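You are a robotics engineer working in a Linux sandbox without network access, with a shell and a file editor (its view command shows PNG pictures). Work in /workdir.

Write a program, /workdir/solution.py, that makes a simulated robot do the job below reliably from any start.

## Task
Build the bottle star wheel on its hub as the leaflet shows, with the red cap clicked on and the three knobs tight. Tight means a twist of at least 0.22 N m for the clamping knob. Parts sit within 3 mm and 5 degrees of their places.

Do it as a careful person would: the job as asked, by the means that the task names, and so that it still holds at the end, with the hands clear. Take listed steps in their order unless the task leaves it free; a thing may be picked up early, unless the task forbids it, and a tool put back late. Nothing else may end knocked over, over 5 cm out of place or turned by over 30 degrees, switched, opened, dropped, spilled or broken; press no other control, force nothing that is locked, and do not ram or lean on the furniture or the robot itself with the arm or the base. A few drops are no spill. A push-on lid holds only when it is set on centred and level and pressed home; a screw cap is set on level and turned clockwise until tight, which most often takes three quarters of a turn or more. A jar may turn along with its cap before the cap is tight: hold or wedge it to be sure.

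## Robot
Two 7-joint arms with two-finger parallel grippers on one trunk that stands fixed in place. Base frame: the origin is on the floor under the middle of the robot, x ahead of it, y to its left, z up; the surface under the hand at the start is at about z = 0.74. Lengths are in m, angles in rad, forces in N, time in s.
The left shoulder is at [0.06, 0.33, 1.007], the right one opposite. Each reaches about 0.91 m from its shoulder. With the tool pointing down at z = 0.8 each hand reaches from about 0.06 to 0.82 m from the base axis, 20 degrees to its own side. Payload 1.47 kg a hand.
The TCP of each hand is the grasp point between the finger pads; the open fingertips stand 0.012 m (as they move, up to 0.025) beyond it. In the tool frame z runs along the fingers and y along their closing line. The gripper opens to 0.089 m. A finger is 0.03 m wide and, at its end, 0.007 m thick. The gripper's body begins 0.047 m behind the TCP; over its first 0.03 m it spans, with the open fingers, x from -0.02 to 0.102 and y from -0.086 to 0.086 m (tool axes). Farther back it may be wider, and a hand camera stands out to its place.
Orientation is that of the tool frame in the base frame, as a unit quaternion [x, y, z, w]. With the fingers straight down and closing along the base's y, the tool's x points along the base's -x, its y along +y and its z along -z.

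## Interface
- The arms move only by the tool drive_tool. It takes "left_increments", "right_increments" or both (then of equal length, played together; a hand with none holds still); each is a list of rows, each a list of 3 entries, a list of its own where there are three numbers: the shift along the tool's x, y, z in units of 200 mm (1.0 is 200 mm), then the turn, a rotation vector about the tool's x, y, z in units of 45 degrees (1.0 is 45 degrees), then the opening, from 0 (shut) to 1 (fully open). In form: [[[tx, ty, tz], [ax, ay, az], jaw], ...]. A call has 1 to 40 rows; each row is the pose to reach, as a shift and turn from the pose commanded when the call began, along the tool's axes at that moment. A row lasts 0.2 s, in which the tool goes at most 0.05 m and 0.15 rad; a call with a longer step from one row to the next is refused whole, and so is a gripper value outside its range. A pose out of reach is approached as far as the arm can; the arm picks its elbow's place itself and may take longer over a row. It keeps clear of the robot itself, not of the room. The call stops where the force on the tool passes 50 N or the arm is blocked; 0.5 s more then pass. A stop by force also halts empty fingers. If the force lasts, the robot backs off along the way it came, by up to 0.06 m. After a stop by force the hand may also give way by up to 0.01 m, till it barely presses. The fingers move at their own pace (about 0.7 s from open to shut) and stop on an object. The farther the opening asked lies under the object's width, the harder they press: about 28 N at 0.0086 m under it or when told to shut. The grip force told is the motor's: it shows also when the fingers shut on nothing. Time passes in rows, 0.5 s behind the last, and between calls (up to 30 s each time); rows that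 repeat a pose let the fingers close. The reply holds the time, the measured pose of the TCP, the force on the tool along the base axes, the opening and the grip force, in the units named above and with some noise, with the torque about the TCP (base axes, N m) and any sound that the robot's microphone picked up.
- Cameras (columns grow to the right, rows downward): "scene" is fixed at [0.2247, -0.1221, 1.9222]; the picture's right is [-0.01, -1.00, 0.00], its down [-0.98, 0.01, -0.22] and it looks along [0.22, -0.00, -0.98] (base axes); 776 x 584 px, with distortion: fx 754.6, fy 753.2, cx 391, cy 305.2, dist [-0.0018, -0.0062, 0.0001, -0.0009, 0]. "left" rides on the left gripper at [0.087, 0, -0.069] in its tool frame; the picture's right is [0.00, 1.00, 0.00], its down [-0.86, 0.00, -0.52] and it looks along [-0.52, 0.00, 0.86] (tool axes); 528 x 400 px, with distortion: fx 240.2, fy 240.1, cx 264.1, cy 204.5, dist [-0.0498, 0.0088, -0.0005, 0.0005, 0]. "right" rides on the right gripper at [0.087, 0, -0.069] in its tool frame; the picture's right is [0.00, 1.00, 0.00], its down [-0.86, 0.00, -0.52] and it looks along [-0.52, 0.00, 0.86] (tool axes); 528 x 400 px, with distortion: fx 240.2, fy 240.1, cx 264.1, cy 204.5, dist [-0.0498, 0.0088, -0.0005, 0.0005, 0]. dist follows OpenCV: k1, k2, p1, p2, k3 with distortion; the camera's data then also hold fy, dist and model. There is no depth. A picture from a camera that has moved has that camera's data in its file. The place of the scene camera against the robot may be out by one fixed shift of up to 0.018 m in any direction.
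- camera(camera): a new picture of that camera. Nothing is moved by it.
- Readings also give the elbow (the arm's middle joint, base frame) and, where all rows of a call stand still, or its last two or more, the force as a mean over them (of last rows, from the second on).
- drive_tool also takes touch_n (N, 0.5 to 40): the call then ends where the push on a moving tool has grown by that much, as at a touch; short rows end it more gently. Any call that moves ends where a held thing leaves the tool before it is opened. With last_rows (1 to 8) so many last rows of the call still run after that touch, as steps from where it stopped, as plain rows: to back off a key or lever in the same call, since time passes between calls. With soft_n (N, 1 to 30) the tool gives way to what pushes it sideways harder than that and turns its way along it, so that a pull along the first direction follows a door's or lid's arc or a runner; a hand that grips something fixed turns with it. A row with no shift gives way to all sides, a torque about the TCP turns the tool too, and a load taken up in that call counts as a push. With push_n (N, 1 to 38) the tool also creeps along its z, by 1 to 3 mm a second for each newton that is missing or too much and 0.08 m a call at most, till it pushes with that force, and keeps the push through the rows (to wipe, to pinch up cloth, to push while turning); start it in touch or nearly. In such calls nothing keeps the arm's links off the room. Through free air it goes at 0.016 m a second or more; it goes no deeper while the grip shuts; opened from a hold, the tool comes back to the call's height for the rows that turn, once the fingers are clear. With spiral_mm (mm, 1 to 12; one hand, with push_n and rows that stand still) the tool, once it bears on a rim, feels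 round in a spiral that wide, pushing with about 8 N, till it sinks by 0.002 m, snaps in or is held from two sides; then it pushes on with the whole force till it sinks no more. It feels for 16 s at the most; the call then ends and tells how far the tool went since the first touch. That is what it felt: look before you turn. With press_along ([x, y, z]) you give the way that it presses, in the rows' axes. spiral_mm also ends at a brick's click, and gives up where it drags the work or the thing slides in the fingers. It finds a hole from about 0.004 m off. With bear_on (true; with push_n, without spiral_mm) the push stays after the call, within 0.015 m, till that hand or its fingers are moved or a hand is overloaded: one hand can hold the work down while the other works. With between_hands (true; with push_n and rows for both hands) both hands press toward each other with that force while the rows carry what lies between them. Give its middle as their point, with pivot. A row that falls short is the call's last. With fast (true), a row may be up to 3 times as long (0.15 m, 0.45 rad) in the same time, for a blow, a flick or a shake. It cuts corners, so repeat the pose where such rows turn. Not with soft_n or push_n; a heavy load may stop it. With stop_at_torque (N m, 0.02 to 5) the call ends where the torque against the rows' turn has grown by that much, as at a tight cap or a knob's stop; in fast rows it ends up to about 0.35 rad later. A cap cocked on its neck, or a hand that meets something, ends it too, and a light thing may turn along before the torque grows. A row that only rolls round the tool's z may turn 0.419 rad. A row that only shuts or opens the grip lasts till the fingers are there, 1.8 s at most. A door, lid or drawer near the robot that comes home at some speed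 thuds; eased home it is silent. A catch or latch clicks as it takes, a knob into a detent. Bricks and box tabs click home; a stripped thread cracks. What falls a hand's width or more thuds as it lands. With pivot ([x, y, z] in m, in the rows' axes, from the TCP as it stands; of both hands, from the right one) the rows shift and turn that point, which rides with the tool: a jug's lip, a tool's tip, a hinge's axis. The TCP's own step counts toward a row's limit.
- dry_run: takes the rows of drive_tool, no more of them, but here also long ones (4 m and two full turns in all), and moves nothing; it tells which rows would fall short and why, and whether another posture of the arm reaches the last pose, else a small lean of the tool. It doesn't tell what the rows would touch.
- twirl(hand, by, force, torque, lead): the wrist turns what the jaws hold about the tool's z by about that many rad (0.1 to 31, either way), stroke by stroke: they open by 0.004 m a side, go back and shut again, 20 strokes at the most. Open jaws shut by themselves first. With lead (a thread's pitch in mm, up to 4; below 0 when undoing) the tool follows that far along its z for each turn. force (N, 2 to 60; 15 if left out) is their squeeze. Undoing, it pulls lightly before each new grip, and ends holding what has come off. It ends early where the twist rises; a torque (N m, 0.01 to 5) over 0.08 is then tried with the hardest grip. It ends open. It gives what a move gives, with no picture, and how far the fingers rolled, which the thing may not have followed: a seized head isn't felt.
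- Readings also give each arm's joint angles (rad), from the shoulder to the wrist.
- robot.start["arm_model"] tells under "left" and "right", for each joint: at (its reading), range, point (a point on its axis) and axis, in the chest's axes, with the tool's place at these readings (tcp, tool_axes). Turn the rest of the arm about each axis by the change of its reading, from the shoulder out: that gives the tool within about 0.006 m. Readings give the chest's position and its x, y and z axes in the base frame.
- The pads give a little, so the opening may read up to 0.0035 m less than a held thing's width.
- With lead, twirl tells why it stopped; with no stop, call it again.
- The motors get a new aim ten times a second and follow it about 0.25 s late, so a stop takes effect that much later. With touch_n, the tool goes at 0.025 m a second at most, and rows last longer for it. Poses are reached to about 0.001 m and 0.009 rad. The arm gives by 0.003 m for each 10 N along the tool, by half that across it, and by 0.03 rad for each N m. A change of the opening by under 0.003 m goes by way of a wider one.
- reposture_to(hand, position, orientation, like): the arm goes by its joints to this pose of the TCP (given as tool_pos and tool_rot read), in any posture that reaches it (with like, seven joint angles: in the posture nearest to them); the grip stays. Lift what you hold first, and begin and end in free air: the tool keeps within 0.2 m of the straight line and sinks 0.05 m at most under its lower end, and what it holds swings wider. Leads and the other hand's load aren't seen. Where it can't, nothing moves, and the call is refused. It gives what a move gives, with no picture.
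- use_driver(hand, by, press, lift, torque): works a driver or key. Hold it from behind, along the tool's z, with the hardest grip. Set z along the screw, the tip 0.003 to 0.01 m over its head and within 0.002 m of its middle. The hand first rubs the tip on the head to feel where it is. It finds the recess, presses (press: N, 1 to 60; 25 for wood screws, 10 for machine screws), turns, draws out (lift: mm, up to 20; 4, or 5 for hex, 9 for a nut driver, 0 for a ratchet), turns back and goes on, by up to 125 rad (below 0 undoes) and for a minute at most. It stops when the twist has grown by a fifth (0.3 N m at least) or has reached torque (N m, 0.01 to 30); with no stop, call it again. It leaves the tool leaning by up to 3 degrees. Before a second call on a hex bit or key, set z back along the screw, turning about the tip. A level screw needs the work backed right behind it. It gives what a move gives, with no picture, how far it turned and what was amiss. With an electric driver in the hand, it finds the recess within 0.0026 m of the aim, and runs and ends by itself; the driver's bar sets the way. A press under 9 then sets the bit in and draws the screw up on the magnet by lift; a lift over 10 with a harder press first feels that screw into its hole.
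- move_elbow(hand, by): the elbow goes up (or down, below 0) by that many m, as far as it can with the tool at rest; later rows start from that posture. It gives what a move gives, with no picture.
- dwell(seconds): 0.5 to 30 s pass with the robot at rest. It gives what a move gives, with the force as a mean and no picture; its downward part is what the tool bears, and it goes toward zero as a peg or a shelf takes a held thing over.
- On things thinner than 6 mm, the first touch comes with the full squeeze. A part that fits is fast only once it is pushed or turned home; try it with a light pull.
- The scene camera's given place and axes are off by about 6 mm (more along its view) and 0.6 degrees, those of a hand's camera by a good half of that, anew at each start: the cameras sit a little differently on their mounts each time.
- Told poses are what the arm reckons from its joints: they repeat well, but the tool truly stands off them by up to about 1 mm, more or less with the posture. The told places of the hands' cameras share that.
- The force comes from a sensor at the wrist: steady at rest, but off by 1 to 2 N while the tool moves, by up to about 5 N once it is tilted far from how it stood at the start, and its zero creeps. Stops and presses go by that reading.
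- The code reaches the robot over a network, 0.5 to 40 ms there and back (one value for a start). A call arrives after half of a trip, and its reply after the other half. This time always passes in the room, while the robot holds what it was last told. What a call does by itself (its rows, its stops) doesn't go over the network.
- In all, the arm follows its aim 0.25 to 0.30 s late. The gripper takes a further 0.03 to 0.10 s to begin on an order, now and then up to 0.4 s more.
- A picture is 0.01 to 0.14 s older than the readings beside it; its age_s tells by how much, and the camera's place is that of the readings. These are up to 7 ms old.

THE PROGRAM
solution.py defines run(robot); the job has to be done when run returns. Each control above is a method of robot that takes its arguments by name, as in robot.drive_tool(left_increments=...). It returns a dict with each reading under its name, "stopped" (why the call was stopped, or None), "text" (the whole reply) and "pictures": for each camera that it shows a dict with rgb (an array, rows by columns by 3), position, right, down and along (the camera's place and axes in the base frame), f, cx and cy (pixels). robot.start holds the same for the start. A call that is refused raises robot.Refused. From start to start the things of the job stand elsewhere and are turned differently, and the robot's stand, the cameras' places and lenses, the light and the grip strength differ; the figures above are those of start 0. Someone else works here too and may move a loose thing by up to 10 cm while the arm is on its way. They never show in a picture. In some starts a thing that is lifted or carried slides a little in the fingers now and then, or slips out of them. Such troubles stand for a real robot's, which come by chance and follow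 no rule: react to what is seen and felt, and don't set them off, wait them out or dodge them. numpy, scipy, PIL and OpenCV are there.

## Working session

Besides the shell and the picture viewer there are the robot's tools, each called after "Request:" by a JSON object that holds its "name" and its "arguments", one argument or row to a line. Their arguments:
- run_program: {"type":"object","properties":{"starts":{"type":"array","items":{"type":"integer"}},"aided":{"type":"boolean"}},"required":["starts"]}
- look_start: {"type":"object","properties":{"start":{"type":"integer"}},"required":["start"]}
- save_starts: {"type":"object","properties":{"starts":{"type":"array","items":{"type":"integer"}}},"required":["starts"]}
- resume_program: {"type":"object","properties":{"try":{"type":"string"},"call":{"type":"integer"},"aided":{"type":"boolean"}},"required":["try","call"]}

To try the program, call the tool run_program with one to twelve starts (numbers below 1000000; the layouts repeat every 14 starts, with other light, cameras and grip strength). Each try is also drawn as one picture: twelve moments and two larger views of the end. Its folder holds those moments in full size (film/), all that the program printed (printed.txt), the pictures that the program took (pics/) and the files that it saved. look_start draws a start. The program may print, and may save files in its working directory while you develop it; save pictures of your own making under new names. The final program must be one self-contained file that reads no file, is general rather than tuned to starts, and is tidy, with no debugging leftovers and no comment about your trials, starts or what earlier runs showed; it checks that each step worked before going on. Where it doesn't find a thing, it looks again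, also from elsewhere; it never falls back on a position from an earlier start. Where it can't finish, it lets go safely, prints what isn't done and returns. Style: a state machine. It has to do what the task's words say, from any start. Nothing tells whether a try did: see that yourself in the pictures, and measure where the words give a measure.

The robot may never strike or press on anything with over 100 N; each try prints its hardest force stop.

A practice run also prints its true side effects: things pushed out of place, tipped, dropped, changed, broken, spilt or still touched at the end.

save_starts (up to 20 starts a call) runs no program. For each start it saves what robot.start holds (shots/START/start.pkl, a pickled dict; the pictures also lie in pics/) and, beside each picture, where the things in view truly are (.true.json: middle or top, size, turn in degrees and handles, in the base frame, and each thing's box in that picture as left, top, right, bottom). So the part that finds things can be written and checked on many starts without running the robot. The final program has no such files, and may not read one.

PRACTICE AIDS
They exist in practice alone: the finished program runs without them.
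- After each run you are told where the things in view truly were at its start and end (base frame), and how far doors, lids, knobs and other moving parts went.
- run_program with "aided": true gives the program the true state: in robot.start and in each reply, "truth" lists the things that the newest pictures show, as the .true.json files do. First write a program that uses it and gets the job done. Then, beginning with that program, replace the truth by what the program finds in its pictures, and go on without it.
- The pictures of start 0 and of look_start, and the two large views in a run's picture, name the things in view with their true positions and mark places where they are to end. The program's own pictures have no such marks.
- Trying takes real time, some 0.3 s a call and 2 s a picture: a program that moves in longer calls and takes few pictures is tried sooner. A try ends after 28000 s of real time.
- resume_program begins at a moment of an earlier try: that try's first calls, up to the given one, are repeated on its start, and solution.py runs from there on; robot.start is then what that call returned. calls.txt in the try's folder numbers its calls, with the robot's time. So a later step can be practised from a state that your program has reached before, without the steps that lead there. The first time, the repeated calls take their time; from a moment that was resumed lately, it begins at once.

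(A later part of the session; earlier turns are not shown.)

```bash
cd /workdir && cat dev/src/40_plan.py
```

```text
# ---------------------------------------------------------------- room for the hand

MARGINS = (1, 2, 3, 5, 8)     # mm that the hand keeps off things when it grips or lets go
TRAVEL_MARGIN = 25            # mm that it keeps off them on its way
TRAVEL_FLOOR = 0.085          # its height over the table on its way, clear of a standing pad
JAW_GAP = 0.005               # between each open finger and the part


@lru_cache(maxsize=None)
def gripper_points(millimetres):
    """Points all over the hand at this opening, close together on the fingers."""
    points = []
    for box in gripper_boxes(millimetres * MM):
        spacing = 4 * MM if box[2] > -0.02 else 8 * MM if box[2] > -0.1 else 16 * MM
        steps = [np.linspace(-1, 1, int(2 * half / spacing) + 2) for half in box[3:]]
        grid = np.stack(np.meshgrid(*steps), -1).reshape(-1, 3)
        points.append(box[:3] + grid[np.abs(grid).max(1) == 1] * box[3:])
    return np.vstack(points)


def hand_points(*openings):
    return np.vstack([gripper_points(round(opening / MM)) for opening in openings])


class Room:
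    """The heights that the hand has to stay above, grown sideways by several margins."""

    def __init__(self, things, wall):
        heights = relief(things) / MM
        heights = np.where(heights > 0, np.minimum(heights + 1.5, 255), 0).astype(np.uint8)
        heights |= cv2.resize(np.uint8(wall) * 255, heights.shape[::-1], interpolation=cv2.INTER_NEAREST)
        self.grown = {margin: cv2.dilate(heights, round_brush(margin)) for margin in (0, *MARGINS)}
        self.grown[TRAVEL_MARGIN] = cv2.dilate(heights, np.ones((2 * TRAVEL_MARGIN,) * 2))

    def lack(self, points, margin):
        """How far the points have to rise to be clear; below zero if they are."""
        return (TABLE_Z + MM * self.grown[margin][cells(points, MM)] - points[..., 2]).max(-1)

    def clearance(self, points):
        """The widest margin that the points keep, 0 if they would touch something."""
        points = points[points[:, 2] < TABLE_Z + 0.26]
        return next((margin for margin in MARGINS[::-1] if self.lack(points, margin) <= 0), 0)

    def height(self, pose, points, floor):
        """The height of the tool at which these points of it travel safely."""
        points = apply(pose, points[::3])
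        return pose[2, 3] + max(self.lack(points, TRAVEL_MARGIN), TABLE_Z + floor - points[:, 2].min()) + 0.02

    def reaches(self, arm, pose, points):
        """Whether the arm reaches the pose, and the height over it at which it travels."""
        rise = max(0, self.height(pose, points, TRAVEL_FLOOR) - pose[2, 3])
        return all(arm.posture(shifted(pose, UP * height)) is not None for height in (rise + 0.01, 0))

    def route(self, arm, start, joints, goal, points, floor, pace=1.0, spare=SPARE):
        """A way up, across and down to the goal that the arm can follow, and its joints there."""
        step, turn = 0.04 * pace, 0.13 * pace
        for detour, spins in product((False, True), (0, 1, -1)):
            stops = [start] + line(start, goal, 0.1 if detour else step, 0.5 if detour else turn, spins)
            stops = [start, *(arm.eased(stop, floor > 0) for stop in stops), goal] if detour else stops
            across = [start] + [pose for pair in zip(stops, stops[1:]) for pose in line(*pair, 1.01 * step, 1.01 * turn)]
            heights = np.array([max(pose[2, 3], self.height(pose, points, floor)) for pose in across])
            apart = np.abs(np.arange(len(across)) - np.arange(len(across))[:, None])
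            heights = (heights - 0.018 * np.maximum(apart - 1, 0)).max(1)
            across = [shifted(pose, UP * (height - pose[2, 3])) for pose, height in zip(across, heights)]
            path = (line(start, across[0], 0.025, turn) + across[:1]) * bool(heights[0] > start[2, 3] + 0.005)
            path += across[1:] + line(across[-1], goal, 0.025, turn) * bool(heights[-1] > goal[2, 3])
            trail = arm.follow(joints, path, spare)
            if trail:
                return path, trail[-1]
        return None, None


# ---------------------------------------------------------------- grips

class Pinch:
    """Two opposite places where a shape can be squeezed, in mm and degrees.

    The fingers close across width along one of the azimuths (any, if None), on a patch
    of this breadth round the centre between two heights.  In a grip for fitting the
    part, the fingertips cross its axis at the height tip; in each of the stances the
    tool slants by so much from that axis, and stands so far aside of it.
    """

    def __init__(self, width, heights, tip=None, azimuths=None, centre=(0, 0), breadth=0, stances=((0, 0),)):
        self.width, self.tip, self.azimuths, self.stances = width * MM, tip, azimuths, stances
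        self.centre = np.r_[centre, 0] * MM
        self.patch = np.array(list(product(np.linspace(-breadth / 2, breadth / 2, 3), np.arange(*heights, 1.0)))) * MM

    def frames(self, pose):
        """Frames on the part whose y is a closing line, for the part at this pose."""
        level = np.degrees(np.arctan2(pose[2, 1], pose[2, 0])) + 90 if abs(pose[2, 2]) < 0.99 else -np.degrees(heading(pose))
        return [upright(self.centre, (azimuth - 90) * DEG) for azimuth in self.azimuths or level + np.arange(0, 360, 15)]


PINCHES = {SPACER: [Pinch(20, (1, 30), 18)],
           PAD: [Pinch(7.5, (55, 70), 57.5, (0, 180), (6.05, 0), 24), Pinch(25.4, (3, 70), 57.5, (90, 270), (6.05, 0), 7),
                 Pinch(20.3, (3, 54), None, (0, 180), (-0.35, 0), 15), Pinch(15.8, (3, 54), None, (90, 270), (-7.55, 0), 5)],
           DISC: [Pinch(39.5, (7, 20), 11)],
           CAP: [Pinch(29.6, (1, 16), 5)],
           WASHER: [Pinch(21.6, (0, 3), -2.5), Pinch(21.6, (0, 3), 3, stances=((0, 0), (0, 10), (0, -10), (20, 12), (-20, -12)))],
           KNOB: [Pinch(30, (28, 41), 31, range(30, 360, 60)), Pinch(33, (28, 41)), Pinch(15.6, (1, 27))]}
RIGHTINGS = [(0,), (90, -90), (180,)]     # leans at which a part may be set down, the best first
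TOPPLING = [(50, -50)]                    # a washer is let go aslant, and falls flat


class Plan:
    """A move of a thing by an arm; hold is the tool's pose on the thing, seat is where it is fitted."""

    def __init__(self, arm, thing, hold, width, goal, seat=None, droop=0.0, way=()):
        self.arm, self.thing, self.hold, self.width = arm, thing, hold, width
        self.goal, self.seat, self.droop, self.way = goal, seat, droop, list(way)
        self.lookout = []     # the tool's way from beside the thing to just over it

    @property
    def opening(self):
        return self.width + 2 * JAW_GAP

    def points(self):
        """The hand and its load, along the tool's axes."""
        return np.vstack([hand_points(self.width), apply(inverse(self.hold), self.thing.shape.skin)])


def way_out(tool):
    """The direction nearest to straight up in which open fingers keep their gap from a part."""
    return unit(UP - tool[2, 1] * tool[:3, 1])


def slides_off(shape, pose, hold, width):
    """Whether the fingers squeeze nothing but the pinch, and open ones pass the part on their way out."""
    shut, parted = (apply(hold, hand_points(opening)[::2]) for opening in (width + 2 * MM, width + 2 * JAW_GAP))
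    rising = parted + np.arange(0, 2 * shape.reach, 5 * MM)[:, None, None] * (way_out(pose @ hold) @ pose[:3, :3])
    near = [points[np.linalg.norm(points - shape.middle, axis=-1) < shape.reach + 2 * MM] for points in (shut, rising)]
    return shape.distance(near[0]).min(initial=1) > -0.6 * MM and shape.distance(near[1]).min(initial=1) > 1.2 * MM


def fitting_grips(thing):
    """Grips from which the thing can be fitted: rank, hold, width."""
    ways = [(pinch, *stance) for pinch in PINCHES[thing.shape] if pinch.tip is not None for stance in pinch.stances]
    for rank, (pinch, slant, aside) in enumerate(ways):
        tool = frame(UP * pinch.tip * MM) @ about("y", np.pi + slant * DEG) @ frame((aside * MM, 0, -fingertip(pinch.width)))
        for base in pinch.frames(thing.pose):
            yield rank, base @ tool, pinch.width


def turning_grips(thing, room, leans):
    """Grips from which the thing can be set down at one of these leans: score, hold, width, axes."""
    shape, offsets = thing.shape, np.array(list(product(np.arange(-40, 41, 2), np.arange(-70, 71, 2)))) * MM
    for pinch in PINCHES[shape]:
        gaps = pinch.width / 2 + np.array([MM, JAW_GAP + MM, JAW_GAP + 0.007])
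        tips = np.array(list(product(np.linspace(-0.016, 0.016, 5), [*gaps, *-gaps], (0, -0.006, -0.013, -0.025))))
        for slant, rest in product(np.arange(-180, 180, 15), leans):
            tool = about("y", np.pi + slant * DEG)
            if not -47 < wrapped(slant + rest, 360) < 62:
                continue
            patch = pinch.patch @ tool[np.ix_((0, 2), (0, 2))] - offsets[:, None]
            covered = (np.abs(patch[..., 0]) < 0.014) & (patch[..., 1] < -0.5 * MM) & (patch[..., 1] > -0.03)
            usable = covered.sum(1) >= min(14, len(pinch.patch) - 3)
            patch, covered, places = patch[usable], covered[usable], np.insert(offsets[usable], 1, 0, 1)
            middle = (patch * covered[..., None]).sum(1) / covered.sum(1)[:, None]
            scores = np.minimum(covered.sum(1) / 3, 16) - 150 * np.linalg.norm(middle + (0, 0.01), axis=1)
            for base in pinch.frames(thing.pose):
                source, axes = thing.pose @ base @ tool, (about("y", rest * DEG) @ inverse(base))[:3, :3]
                tilts = np.array([np.degrees(np.arctan2(source[2, 0], -source[2, 2])), wrapped(slant + rest, 360)])
                if abs(source[2, 1]) > 0.5 or not -47 < tilts[0] < 62:
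                    continue
                fingers, landed = tips + places[:, None], shape.resting(axes, np.zeros(2), 0) @ base @ tool
                drops = np.maximum(2 * MM - apply(landed, fingers)[..., 2].min(1), 0)     # only a part that is to lie may drop
                free = (room.lack(apply(source, fingers), 3) < -1.5 * MM) & (drops <= 8 * MM * bool(rest))
                free[free] = shape.distance(apply(base @ tool, fingers[free])).min(1, initial=1) > 0.3 * MM
                if free.any():
                    ranks = np.where(free, scores - drops / MM, -np.inf)
                    hold = base @ tool @ frame(places[ranks.argmax()] - UP * fingertip(pinch.width))
                    yield ranks.max() - 0.002 * np.sum((tilts - 5) ** 2), hold, pinch.width, axes


# ---------------------------------------------------------------- handling a star plate

# A plate is held by the tip of one arm, where it would swivel if it were carried level.
# So it is tipped up as it is lifted, laid on the far stud, and levelled on that.
PLATE_WIDTH = 0.028
HINGE = frame((0.103, 0, 0.006))
STUD_TOP = 0.112
STUD_CIRCLE = 0.042


def drooped(angle):
    return HINGE @ about("y", -angle) @ inverse(HINGE)


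def tipping(room, pose, hold, droop):
    """The tool's way from the grip until the plate hangs clear, even if it swivels."""
    path, rise = [], 0.0
    for angle in np.arange(3, 67, 3) * DEG:
        skin = apply(pose @ drooped(angle), PLATE.skin)
        rise = max(rise, room.lack(skin, 0) + 2 * MM, apply(pose, PLATE.skin)[:, 2].min() - skin[:, 2].min())
        path.append(shifted(pose @ drooped(min(angle, droop)) @ hold, UP * rise))
    return path


def levelling(level, hold, droop, swivel, prop=STUD_CIRCLE):
    """The tool's way while the plate, hanging at droop + swivel, is levelled on a prop so far past its middle."""
    path = []
    for share in np.linspace(1, 0, int((droop + swivel) / (3 * DEG)) + 2):
        angle = share * (droop + swivel)
        length = HINGE[0, 3] + prop + 0.025 * np.sin(angle) + np.interp(angle, (60 * DEG, 85 * DEG), (0, 0.018))
        hinge = (-prop, 0, 0) + apply(about("y", -angle), (min(length, HINGE[0, 3] + PLATE.radius + 2 * MM), 0, HINGE[2, 3]))
        path.append(level @ frame(hinge - HINGE[:3, 3]) @ drooped(share * droop) @ hold)
    return path


def hanging_points(hold, droop):
    plates = [apply(inverse(hold) @ drooped(angle * DEG - droop), PLATE.skin) for angle in (droop / DEG, 45, 66, 85)]
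    return np.vstack([hand_points(PLATE_WIDTH), *plates])


# ---------------------------------------------------------------- choosing the next move

class Seat:
    """Where a part belongs; it meets its guide entry mm higher, and is let go drop mm higher."""

    def __init__(self, shape, pose, entry, drop):
        self.shape, self.pose, self.entry, self.drop = shape, pose, entry * MM, drop * MM

    def turns(self):
        return np.arange(self.shape.fold or 24) * 2 * np.pi / (self.shape.fold or 24)

    def bears(self, thing, higher=2 * MM):
        """Whether the thing stands upright over this seat, at most so much higher than it belongs."""
        shift = thing.pose[:3, 3] - self.pose[:3, 3]
        return (thing.shape is self.shape and np.linalg.norm(shift[:2]) < 2.5 * MM
                and -3 * MM < shift[2] < higher and lean(thing.pose) < 4 * DEG)


class Planner:
    """Plans on what is known of the table; after setbacks chance has a say, so that other ways get tried."""

    def __init__(self, arms, things, wall, top, setbacks):
        self.arms, self.things, self.wall, self.top, self.setbacks = arms, things, wall, top, setbacks
        self.hub = next(thing for thing in things if thing.shape is HUB)
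        self.random = np.random.default_rng(setbacks)
        self.rooms = {}

    def chance(self):
        return self.random.normal(0, 0.5 * np.clip(self.setbacks - 1, 0, 4))

    def room(self, without=None):
        if without not in self.rooms:
            self.rooms[without] = Room([thing for thing in self.things if thing is not without], self.wall)
        return self.rooms[without]

    def covered(self, thing):
        others = [other for other in self.things if other.loose and other is not thing
                  and np.linalg.norm(other.middle - thing.middle) < other.shape.reach + thing.shape.reach]
        top = thing.middle + 0.85 * (thing.skin - thing.middle)
        return bool(others) and (TABLE_Z + relief(others)[cells(top, MM)] - top[:, 2]).max() > 8 * MM

    def next_move(self, seats):
        """The fitting of a part if one can be fitted, else a move that makes way for that."""
        shape, arm = seats[0].shape, self.arms[0]
        away = {thing: np.linalg.norm((thing.middle - self.hub.middle)[:2]) for thing in self.things if thing.loose}
        loose = sorted(away, key=lambda thing: away[thing] + 0.2 * self.chance())
        parts = [thing for thing in loose if thing.shape is shape]
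        small = [thing for thing in loose if thing.shape is not PLATE]

        def crowding(things):
            return (other for other in small if other not in things and other.moves < 2 and any(
                other.shape.distance(apply(inverse(other.pose), thing.skin)).min() < 0.06 for thing in things))

        if shape is PLATE:
            under = [thing for thing in small if away[thing] < 0.135 + 0.025 * (lean(thing.pose) > 30 * DEG)
                     + 0.06 * all(other.posture(tool_down(thing.middle + 0.2 * UP, np.pi / 2 * other.side)) is None for other in self.arms)]
            plans = chain(map(self.setting_down, chain(under, crowding(under))),
                          (self.laying(thing, seats[0]) for thing in parts), map(self.setting_down, crowding(parts)))
        else:
            parts.sort(key=lambda thing: arm.posture(tool_down(thing.middle, np.pi / 2 * arm.side)) is None)
            plans = chain((self.fitting(thing, seats) for thing in parts), map(self.setting_down, chain(parts, crowding(parts))))
        for plan in filter(None, plans):
            return plan
        raise Trouble(f"there is no way to fit a {shape.name}")

    def lookout(self, arm, grip, opening):
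        """A way from beside a grip to just over it, so that the camera sees the part from two places."""
        room, points = self.room(), hand_points(opening + 0.03)
        over, ways = shifted(grip @ frame((0, 0, -0.025)), UP * 0.02), []
        for aside in ((0, 0.07), (0, -0.07), (0, 0.04), (0, -0.04), (0.05, 0), (-0.05, 0)):
            steps = [over] + line(over, over @ frame((*aside, 0)), 0.012, 1)
            rises = np.maximum.accumulate([max(0, room.lack(apply(step, points), 8) + 0.012) for step in steps])
            beside, above, near = (shifted(steps[k], UP * rises[j]) for k, j in ((-1, -1), (0, -1), (0, 0)))
            cost = beside[2, 3] + 0.2 * np.linalg.norm(beside[:3, 3] - arm.shoulder) - 1.5 * np.linalg.norm(aside)
            ways.append((cost, [beside] + line(beside, above, 0.025, 0.1) + line(above, near, 0.02, 0.1)))
        for _, way in sorted(ways, key=lambda entry: entry[0]):
            if room.reaches(arm, way[0], points) and arm.follow(arm.posture(way[0]), way + line(way[-1], grip, 0.02, 0.1)):
                return way
        return []

    def workable(self, plan):
        """Whether the arm can look at the part first, and can rise with it at both ends of the move."""
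        room, grip = self.room(plan.thing), plan.thing.pose @ plan.hold
        if plan.way or all(room.reaches(plan.arm, pose, plan.points()) for pose in (grip, plan.goal @ plan.hold)):
            plan.lookout = self.lookout(plan.arm, grip, plan.opening)
        return bool(plan.lookout)

    def fitting(self, thing, seats):
        if lean(thing.pose) > 30 * DEG or self.covered(thing):
            return None
        room, options = self.room(thing), []
        seats = [seat for seat in seats if seat.bears(thing, seat.entry)] or seats
        for rank, hold, width in fitting_grips(thing):
            points = hand_points(width, width + 2 * JAW_GAP)
            source = room.clearance(apply(thing.pose @ hold, points))
            if source < 2 or not slides_off(thing.shape, thing.pose, hold, width):
                continue
            for number, seat in enumerate(seats):
                for turn in seat.turns()[::1 if thing.shape.fold else 2 + 2 * (rank > 0)]:
                    goal = seat.pose @ upright(UP * seat.drop, turn)
                    target = room.clearance(apply(goal @ hold, points))
                    swing = abs(wrapped(heading(goal @ hold) - heading(thing.pose @ hold)))
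                    score = min(source, 5) + min(target, 5) + (source + target) / 8 - 0.4 * swing
                    score -= 2 * min(rank, 1 + rank / 4) + 0.5 * number + 4 * abs((thing.pose @ hold)[2, 1]) + self.chance()
                    if target >= 1:
                        options.append((score, hold, width, goal, seat))
        options.sort(key=lambda option: -option[0])
        for arm in self.arms:
            reaches = lru_cache(None)(lambda key: arm.posture(np.frombuffer(key).reshape(4, 4)) is not None)
            for _, hold, width, goal, seat in options:
                plan = Plan(arm, thing, hold, width, goal, seat)
                if all(reaches(np.round(pose @ hold, 4).tobytes()) for pose in (thing.pose, goal)) and self.workable(plan):
                    return plan
        return None

    def free_spots(self, thing):
        """Clear places on the table within reach of the arm that is nearest the hub, the handiest first."""
        grid = centres(Finder.CELL)
        free = self.top & (self.room(thing).grown[2][cells(grid, MM)] == 0)
        space = cv2.distanceTransform(np.uint8(free), cv2.DIST_L2, 5)[::6, ::6].ravel() * Finder.CELL
        spots = grid[::6, ::6].reshape(-1, 2)
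        away = np.linalg.norm(spots - self.hub.middle[:2], axis=1)
        shoulder = min((arm.shoulder for arm in self.arms), key=lambda point: np.linalg.norm(point - self.hub.middle))
        good = ((space > thing.shape.radius + 0.016) & (away > 0.15 + thing.shape.reach) & (spots[:, 0] < self.hub.middle[0] + 0.15)
                & (np.linalg.norm(spots - shoulder[:2], axis=1) < 0.65))
        cost = away + 0.5 * np.linalg.norm(spots - thing.middle[:2], axis=1) - 8 * np.minimum(space, 0.05)
        return spots[good][np.argsort(cost[good])]

    def landing(self, arm, thing, hold, width, axes):
        """A pose on a free spot at which the arm can set the thing down and grip it anew, or None."""
        room, holds = self.room(thing), [(hold, width)]
        landed = Thing(thing.shape, thing.shape.resting(axes, AREA.mean(0), TABLE_Z))
        if axes[2, 2] < 0.1:
            grips = sorted(turning_grips(landed, Room([], self.wall & False), RIGHTINGS[int(axes[2, 2] < -0.9)]),
                           key=lambda grip: -grip[0])
            holds += islice(((grip[1], grip[2]) for grip in grips if slides_off(thing.shape, landed.pose, *grip[1:3])), 1)
            if len(holds) == 1:
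                return None
        points = np.vstack([apply(grip, hand_points(size, size + 2 * JAW_GAP)) for grip, size in holds] + [thing.shape.skin])
        facing = heading(thing.pose @ hold) - heading(landed.pose @ hold)
        floor = TABLE_Z + max(0, TABLE_Z - apply(landed.pose, points)[:, 2].min())
        for spot in self.free_spots(thing)[:360:3]:
            for turn in (0, 30, -30, 60, -60, 90, -90, 120, -120, 150, -150, 180):
                goal = thing.shape.resting(about("z", facing + turn * DEG)[:3, :3] @ axes, spot, floor)
                if room.lack(apply(shifted(goal, UP * 1.5 * MM), points), 8) <= 0 and all(
                        room.reaches(arm, goal @ grip, apply(inverse(grip), points)) for grip, _ in holds):
                    return goal
        return None

    def setting_down(self, thing):
        """A move to a free spot that leaves the thing upright, or at least no worse than it is."""
        if self.covered(thing) or thing.moves > 5:
            return None
        room = self.room(thing)
        for leans in TOPPLING if thing.shape is WASHER else RIGHTINGS[:1 + round(lean(thing.pose) / (90 * DEG))]:
            grips = sorted(turning_grips(thing, room, leans), key=lambda grip: 3 * self.chance() - grip[0])
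            within = lru_cache(None)(lambda k: [arm for arm in self.arms if arm.posture(thing.pose @ grips[k][1]) is not None])
            usable = ((arm, *grip[1:]) for least in (3, 2) for k, grip in enumerate(grips)
                      if within(k) and self.graspable(thing, *grip[1:], least) for arm in within(k))
            for arm, hold, width, axes in islice(usable, 60):
                plan = Plan(arm, thing, hold, width, thing.pose)
                if self.workable(plan):
                    plan.goal = self.landing(arm, thing, hold, width, axes)
                    if plan.goal is not None:
                        return plan
        return None

    def graspable(self, thing, hold, width, axes, margin):
        """Whether the fingers get round the thing with this margin, and off it once it has these axes."""
        grip = thing.pose @ hold
        points = apply(grip, hand_points(width, width + 2 * JAW_GAP))
        return (all(self.room(thing).lack(points + way_out(grip) * rise, margin) <= 0 for rise in (0, 0.012, 0.024, 0.036))
                and slides_off(thing.shape, thing.pose, hold, width) and slides_off(thing.shape, frame(axes=axes), hold, width))

    def laying(self, thing, seat):
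        """The fitting of a plate, tipped as far as an arm can manage."""
        room, points = self.room(thing), hand_points(PLATE_WIDTH, PLATE_WIDTH + 2 * JAW_GAP)
        for droop, flip, arm in product(np.radians((55, 45, 30, 15, 0)), (0, np.pi), self.arms):
            options = []
            for tip, side, deep in product(np.radians(range(0, 360, 60)), np.radians((60, 180, 300)), (-0.001, 0.002, 0.007)):
                hold = frame((0.111, 0, fingertip(PLATE_WIDTH) - deep)) @ about("y", np.pi) @ about("z", flip)
                source, goal = thing.pose @ about("z", tip), seat.pose @ about("z", side)
                drop = max(seat.drop, room.lack(apply(goal @ hold, points), 2))
                clear = room.clearance(apply(source @ hold, points))
                if (clear >= 2 or deep < 0 and room.lack(apply(source @ hold, points), 2) < 2 * MM) and drop < 0.01:
                    cost = abs(wrapped(heading(goal) - heading(source))) - 0.3 * clear
                    cost += 300 * abs(deep - (0.002 if droop > 40 * DEG else 0.007)) + self.chance()
                    options.append((cost, source, shifted(goal, UP * drop), hold))
            for _, source, goal, hold in sorted(options, key=lambda option: option[0]):
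                way = self.plate_way(arm, room, source, goal, hold, droop)
                if way:
                    thing.pose, plan = source, Plan(arm, thing, hold, PLATE_WIDTH, goal, seat, droop, way)
                    if self.workable(plan):
                        return plan
        return None

    def plate_way(self, arm, room, source, goal, hold, droop):
        """The tool's whole way with a plate, if the arm can keep to it."""
        level = shifted(goal, UP * (self.hub.pose[2, 3] + STUD_TOP - goal[2, 3]))
        up, down = tipping(room, source, hold, droop), levelling(level, hold, droop, 60 * DEG - droop)
        joints = arm.posture(source @ hold)
        if joints is None or any(arm.posture(pose) is None for pose in (goal @ hold, up[-1], down[0])):
            return None
        if room.clearance(np.vstack([apply(shifted(pose, UP * 3 * MM), hand_points(PLATE_WIDTH)) for pose in up[::3] + down[::3]])) < 1:
            return None
        trail, down = arm.follow(joints, up), down + line(down[-1], goal @ hold, 0.02, 0.1)
        across, joints = room.route(arm, up[-1], trail[-1], down[0], hanging_points(hold, droop), 0) if trail else (None, None)
        return up + across + down if across and arm.follow(joints, down) else None


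def leaflet(hub):
    """The seats of each step of the leaflet, for a hub at this pose."""
    def on_studs(shape, height, drop):
        return [Seat(shape, hub @ frame(np.r_[stud, height] * MM), STUD_TOP / MM - height, drop) for stud in STUDS]

    def on_post(shape, height, entry, drop):
        return [Seat(shape, hub @ frame(UP * height * MM), entry - height, drop)]

    slots = [Seat(PAD, hub @ about("z", angle * DEG) @ frame((0.0699, 0, 0.035)), 54, 0.5) for angle in range(30, 360, 60)]
    return [on_post(PLATE, 35, 112, 1), on_studs(SPACER, 47, 0.5), on_post(PLATE, 77, 112, 1), slots,
            on_post(DISC, 89, 112, 0.5), on_post(CAP, 110, 120, 0), on_studs(WASHER, 95, 4.5), on_studs(KNOB, 97.6, 0)]
```

```bash
cd /workdir && cat dev/src/45_bench.py
```

```text
# ---------------------------------------------------------------- knowing the table and getting about

LARGE = [PLATE, PLATE, DISC, HUB, RAIL, TRAY, RISER, RISER]
SMALL = [CAP] + [PAD] * 6 + [SPACER, WASHER, KNOB] * 3
PARTS = [PLATE, PLATE, DISC] + SMALL
ELBOW_DRIFT = 0.8     # rad that the upper arm may roll before the arm takes up a new posture


def looking_at(point, distance, yaw, tilt):
    """The tool's pose at which its camera has the point in the middle of the picture."""
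    pose = tool_down((0, 0, 0), yaw * DEG, tilt * DEG)
    return shifted(pose, point - apply(pose @ CAMERA, (0, 0, distance)))


class Bench:
    """What is known of the things on the table, and the moves that go round them or look at them."""

    def __init__(self, robot):
        self.rig = Rig(robot)
        self.arms = self.rig.arms[::-1]       # the arm at work comes first
        self.things, self.fitted, self.unsure = [], [], []
        self.wall = np.zeros(centres(Finder.CELL).shape[:2], bool)
        self.top = ~self.wall
        self.ready = False

    @property
    def hub(self):
        return next((thing for thing in self.things if thing.shape is HUB), None)

    def others(self, *left_out):
        return [thing for thing in self.things if thing not in left_out]

    def missing(self, shapes):
        shapes = list(shapes)
        for thing in self.things:
            if thing.shape in shapes:
                shapes.remove(thing.shape)
        return shapes

    def room(self, load=None):
        return Room(self.others(load), self.wall)

    def planner(self, setbacks):
        return Planner(self.arms, self.things, self.wall, self.top, setbacks)

    def seats(self):
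        """The free seats of the first step of the leaflet that is not complete."""
        for seats in leaflet(self.hub.pose):
            free = [seat for seat in seats if not any(seat.bears(thing) for thing in self.fitted)]
            if free:
                return free
        return []

    def count_as_fitted(self, thing, seat):
        turn = heading(thing.pose) - heading(seat.pose)
        thing.pose = seat.pose @ about("z", turn - wrapped(turn, 2 * np.pi / len(seat.turns())))
        thing.loose = False
        self.fitted.append(thing)

    def finder(self, views, *guesses):
        """A finder that also tries whether a part has fallen into its seat."""
        return Finder(views, self.things, [*guesses, *(Thing(seat.shape, seat.pose) for seat in self.seats())])

    # -- moving

    def use(self, arm):
        self.arms.sort(key=lambda other: other is not arm)
        self.park(self.arms[1])

    def park(self, arm):
        rest = tool_down((0.26, 0.82 * arm.side, 1.08), 150 * DEG * arm.side)
        if np.linalg.norm(twist_to(arm.pose, rest)[:3]) > 0.02:
            self.travel(arm, rest)

    def travel(self, arm, goal, points=None, load=None, floor=TRAVEL_FLOOR, then=(), pace=1.0):
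        """Goes to the goal over everything, in a posture from which the arm can then go on."""
        room = self.room(load)
        points = hand_points(arm.opening, arm.jaw * FULL_OPEN) if points is None else points

        def route(start, joints, spare=0, twist=np.pi):
            path, joints = room.route(arm, start, joints, goal, points, floor, pace, spare)
            return path if path and abs(joints[2]) < twist and arm.follow(joints, then, spare) is not None else None

        if abs(arm.joints[2]) > ELBOW_DRIFT / 2 and abs(arm.joints[1]) > 0.3:
            self.rig.call("move_elbow", hand=arm.hand, by=0.3)
        path = route(arm.aim, arm.joints, 0, np.pi if load else ELBOW_DRIFT)
        if path is None and floor > 0:
            free = arm.eased(arm.aim)
            free[2, 3] = room.height(free, points, 0.2)
            arm.drive(room.route(arm, arm.aim, arm.joints, free, points, floor, pace, 0)[0] or [shifted(arm.aim, UP * 0.025)])
            self.reposture(arm, goal, route)
            path = route(arm.aim, arm.joints)
        stopped = arm.drive(path + [goal]) if path else "there is no way there"
        if stopped:
            DEV.note("NOT ARRIVED", stopped, goal, arm.pose, arm.joints)  #dev
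            raise Trouble(f"the {arm.hand} arm did not arrive: {stopped}")

    def reposture(self, arm, goal, route):
        """Takes up a posture in free air from which there is a route to the goal."""
        home = tool_down((0.36, 0.3 * arm.side, 0), 120 * DEG * arm.side)
        for stage in (arm.eased(goal, False), arm.eased(goal), arm.eased(arm.aim), home):
            stage[2, 3] = 1.06
            joints = arm.posture(stage)
            if joints is not None and route(stage, joints, SPARE / 3):
                DEV.note("reposture", arm.hand, arm.joints, joints)  #dev
                with suppress(Trouble):
                    self.rig.call("reposture_to", hand=arm.hand, position=(stage[:3, 3] - arm.offset).tolist(),
                                  orientation=Rotation.from_matrix(stage[:3, :3]).as_quat().tolist(), like=joints.tolist())
                    arm.aim = arm.pose
                    return

    # -- looking

    def sweep(self, turn):
        """Pictures from above the whole table, each half with its own hand."""
        views = []
        for arm in self.rig.arms:
            self.use(arm)
            arm.jaw = 1.0
            across = 0.02 + 0.135 * (np.arange(7) + turn % 2 / 2)
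            for x, y in [(0.56, y) for y in across[::-1]] + [(0.34, y) for y in across]:
                poses = (looking_at(np.array([x, y * arm.side, 1.03]), 0, (yaw + 40 * (turn % 3)) * arm.side, 25)
                         for yaw in (90, 140, 190))
                for pose in islice((pose for pose in poses if arm.posture(pose) is not None), 1):
                    with suppress(Trouble):
                        self.travel(arm, pose, floor=0.14)
                        views.append(arm.look())
        return views

    def views_round(self, point, styles=((0.19, 10),) * 3, arms=None):
        """Close pictures of a point from several sides, one for each distance and tilt in styles."""
        room, points = self.room(), hand_points(FULL_OPEN)

        def station(arm, yaw, distance, tilt):
            for turn, farther in product((0, 12, -12, 25, -25), (0, 0.04, 0.08)):
                pose = looking_at(point, distance + farther, yaw * arm.side, tilt + turn)
                if (tilt + turn < 50 and pose[2, 3] > TABLE_Z + 0.08 and room.lack(apply(pose, points), TRAVEL_MARGIN) < -0.02
                        and arm.posture(pose) is not None):
                    return pose
            return None

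        sides = {arm: [yaw for yaw in range(-20, 290, 30) if station(arm, yaw, *styles[0]) is not None] for arm in arms or self.arms}
        arm = max(sides, key=lambda arm: min(len(sides[arm]), 7))
        self.use(arm)
        arm.jaw = 1.0
        yaws = np.percentile(sides[arm], np.linspace(10, 90, len(styles))) if sides[arm] else []
        poses = [pose for pose in (station(arm, yaw, *style) for yaw, style in zip(yaws, styles)) if pose is not None]
        if poses and abs(arm.posture(poses[-1])[6] - arm.joints[6]) < abs(arm.posture(poses[0])[6] - arm.joints[6]):
            poses.reverse()
        views = []
        for pose in poses:
            with suppress(Trouble):
                self.travel(arm, pose)
                views.append(arm.look())
        return views

    def find_large(self, finder, shapes):
        for shape in self.missing(shapes):
            pose, score = finder.large(shape)
            DEV.note("large", shape.name, pose, score)  #dev
            if score > (0.38 if shape is RISER else 0.3):
                self.things.append(Thing(shape, pose, shape not in FIXTURES, score))
                finder.explain(self.things[-1])

    def find_small(self, finder, where=True):
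        found = finder.gather(self.missing(SMALL), where & (cv2.dilate(np.uint8(self.top), round_brush(4)) > 0))
        DEV.things("small", found)  #dev
        self.things += found
        self.unsure += finder.unsure

    def survey(self, turn):
        """Finds all that is not on the hub anew; the first time, it also sets up the cameras and arms."""
        views = self.sweep(turn)
        if not self.ready:
            self.things = []
            finder = Finder(views, [])
            self.find_large(finder, LARGE)
            if self.hub is None or self.missing([PLATE]):
                raise Trouble("the hub and a star plate are not in sight")
            self.top, self.wall = finder.ground(self.hub.middle)
            self.set_up_arms(views)
        guesses = [thing for thing in self.things if thing.loose]
        self.things, self.unsure = [self.hub, *self.fitted], []
        finder = self.finder(views, *guesses)
        self.find_large(finder, LARGE)
        self.top, self.wall = finder.ground(self.hub.middle)
        self.find_small(finder)

    def set_up_arms(self, views):
        """Finds how each camera sits, and corrects the arms so that both have the hub at one place."""
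        hub, seen = self.hub, {}
        for arm in self.arms[:]:
            self.set_up_camera(arm, views)
            close = self.views_round(hub.middle, [(0.2, 10)] * 3, [arm])
            poses = [fit(HUB, hub.pose @ about("z", turn), close, self.others(hub), doubt(5, 0.3, 3), (10, 5, 3, 2))
                     for turn in np.arange(4) * np.pi / 2]
            seen[arm], score = max(poses, key=lambda entry: entry[1])
            DEV.note("hub seen", arm.hand, len(close), seen[arm], np.array([entry[1] for entry in poses]))  #dev
            if score < 0.3:
                raise Trouble(f"the {arm.hand} camera does not make out the hub")
        first, second = seen.values()
        middle = nudged(first, twist_to(first, second) / 2)
        hub.pose = upright((*middle[:2, 3], TABLE_Z), heading(middle))
        for arm, pose in seen.items():
            shift = hub.pose[:3, 3] - pose[:3, 3]
            arm.offset, arm.aim = arm.offset + shift, shifted(arm.aim, shift)
            for view in (view for view in views if view.hand == arm.hand):
                view.tool = shifted(view.tool, shift)
        self.ready = True

    def set_up_camera(self, arm, views):
        plate = min((thing for thing in self.things if thing.shape is PLATE),
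                    key=lambda thing: np.linalg.norm(thing.middle - arm.shoulder - (0.3, 0, 0)))
        close = self.views_round(plate.middle, [(0.2, 0), (0.19, 42), (0.26, -10), (0.17, 15), (0.2, 42), (0.2, 0)], [arm])
        fitted, score = fit(PLATE, plate.pose, close, reaches=(14, 9, 5))
        wide = best_views([view for view in views if view.hand == arm.hand], plate.middle, [], 3)
        unmoved = np.linalg.norm(twist_to(plate.pose, fitted)[:3]) < 0.008
        plate.pose, score = calibrate(PLATE, fitted, close + wide * bool(unmoved))
        DEV.note("calibrated", arm.hand, len(close), score, twist_to(CAMERA, self.rig.mounts[arm.hand]) * 1e3)  #dev
        if score < 0.45:
            self.rig.mounts[arm.hand] = CAMERA
            raise Trouble(f"the {arm.hand} camera could not be set up")

    def inspect(self, point, *guesses, large=(PLATE, PLATE, DISC)):
        """Looks closely round a point: checks the loose things there and finds missing ones."""
        point = np.r_[point[:2], np.clip(point[2], TABLE_Z + 0.015, TABLE_Z + 0.1)]
        views = self.views_round(point, [(0.23 if self.missing(large) else 0.19, 10)] * 3)
        for thing in [thing for thing in self.things if thing.loose]:
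            showing = best_views(views, thing.middle, self.others(thing), 3)
            if len(showing) > 1 and np.linalg.norm((thing.middle - point)[:2]) < 0.1 + thing.shape.radius:
                pose, score = refine(thing.shape, thing.pose, showing, self.others(thing))
                DEV.note("recheck", thing.shape.name, pose, twist_to(thing.pose, pose)[:3] * 1e3, thing.merit, score)  #dev
                if score > SURE:
                    thing.pose, thing.merit = pose, score
                elif score < 0.6 * thing.merit:
                    self.things.remove(thing)
        if views:
            finder = self.finder(views, *guesses)
            self.find_large(finder, large)
            self.find_small(finder, np.linalg.norm(finder.grid - point[:2], axis=2) < 0.14)

    def find_again(self, thing):
        """Forgets a loose thing, and looks for it round where it was."""
        self.things.remove(thing)
        known = self.things[:]
        self.inspect(thing.middle, thing)
        for found in self.others(*known):
            found.moves = thing.moves

    def correction(self, views, load):
        """The small move from where the wheel is known to be to where these views have it."""
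        top = [thing for thing in self.fitted if thing.shape in (PLATE, DISC)][-1:] or [self.hub]
        pose, score = fit(top[0].shape, top[0].pose, views, self.others(top[0], load) + [load], doubt(1, 0.4, 0.7), (5, 3, 2))
        change = twist_to(top[0].pose, pose)
        DEV.note("  wheel", change * 1e3, score)  #dev
        return pose @ inverse(top[0].pose) if score > 0.45 and np.linalg.norm(change[:3]) < 0.003 else np.eye(4)
```

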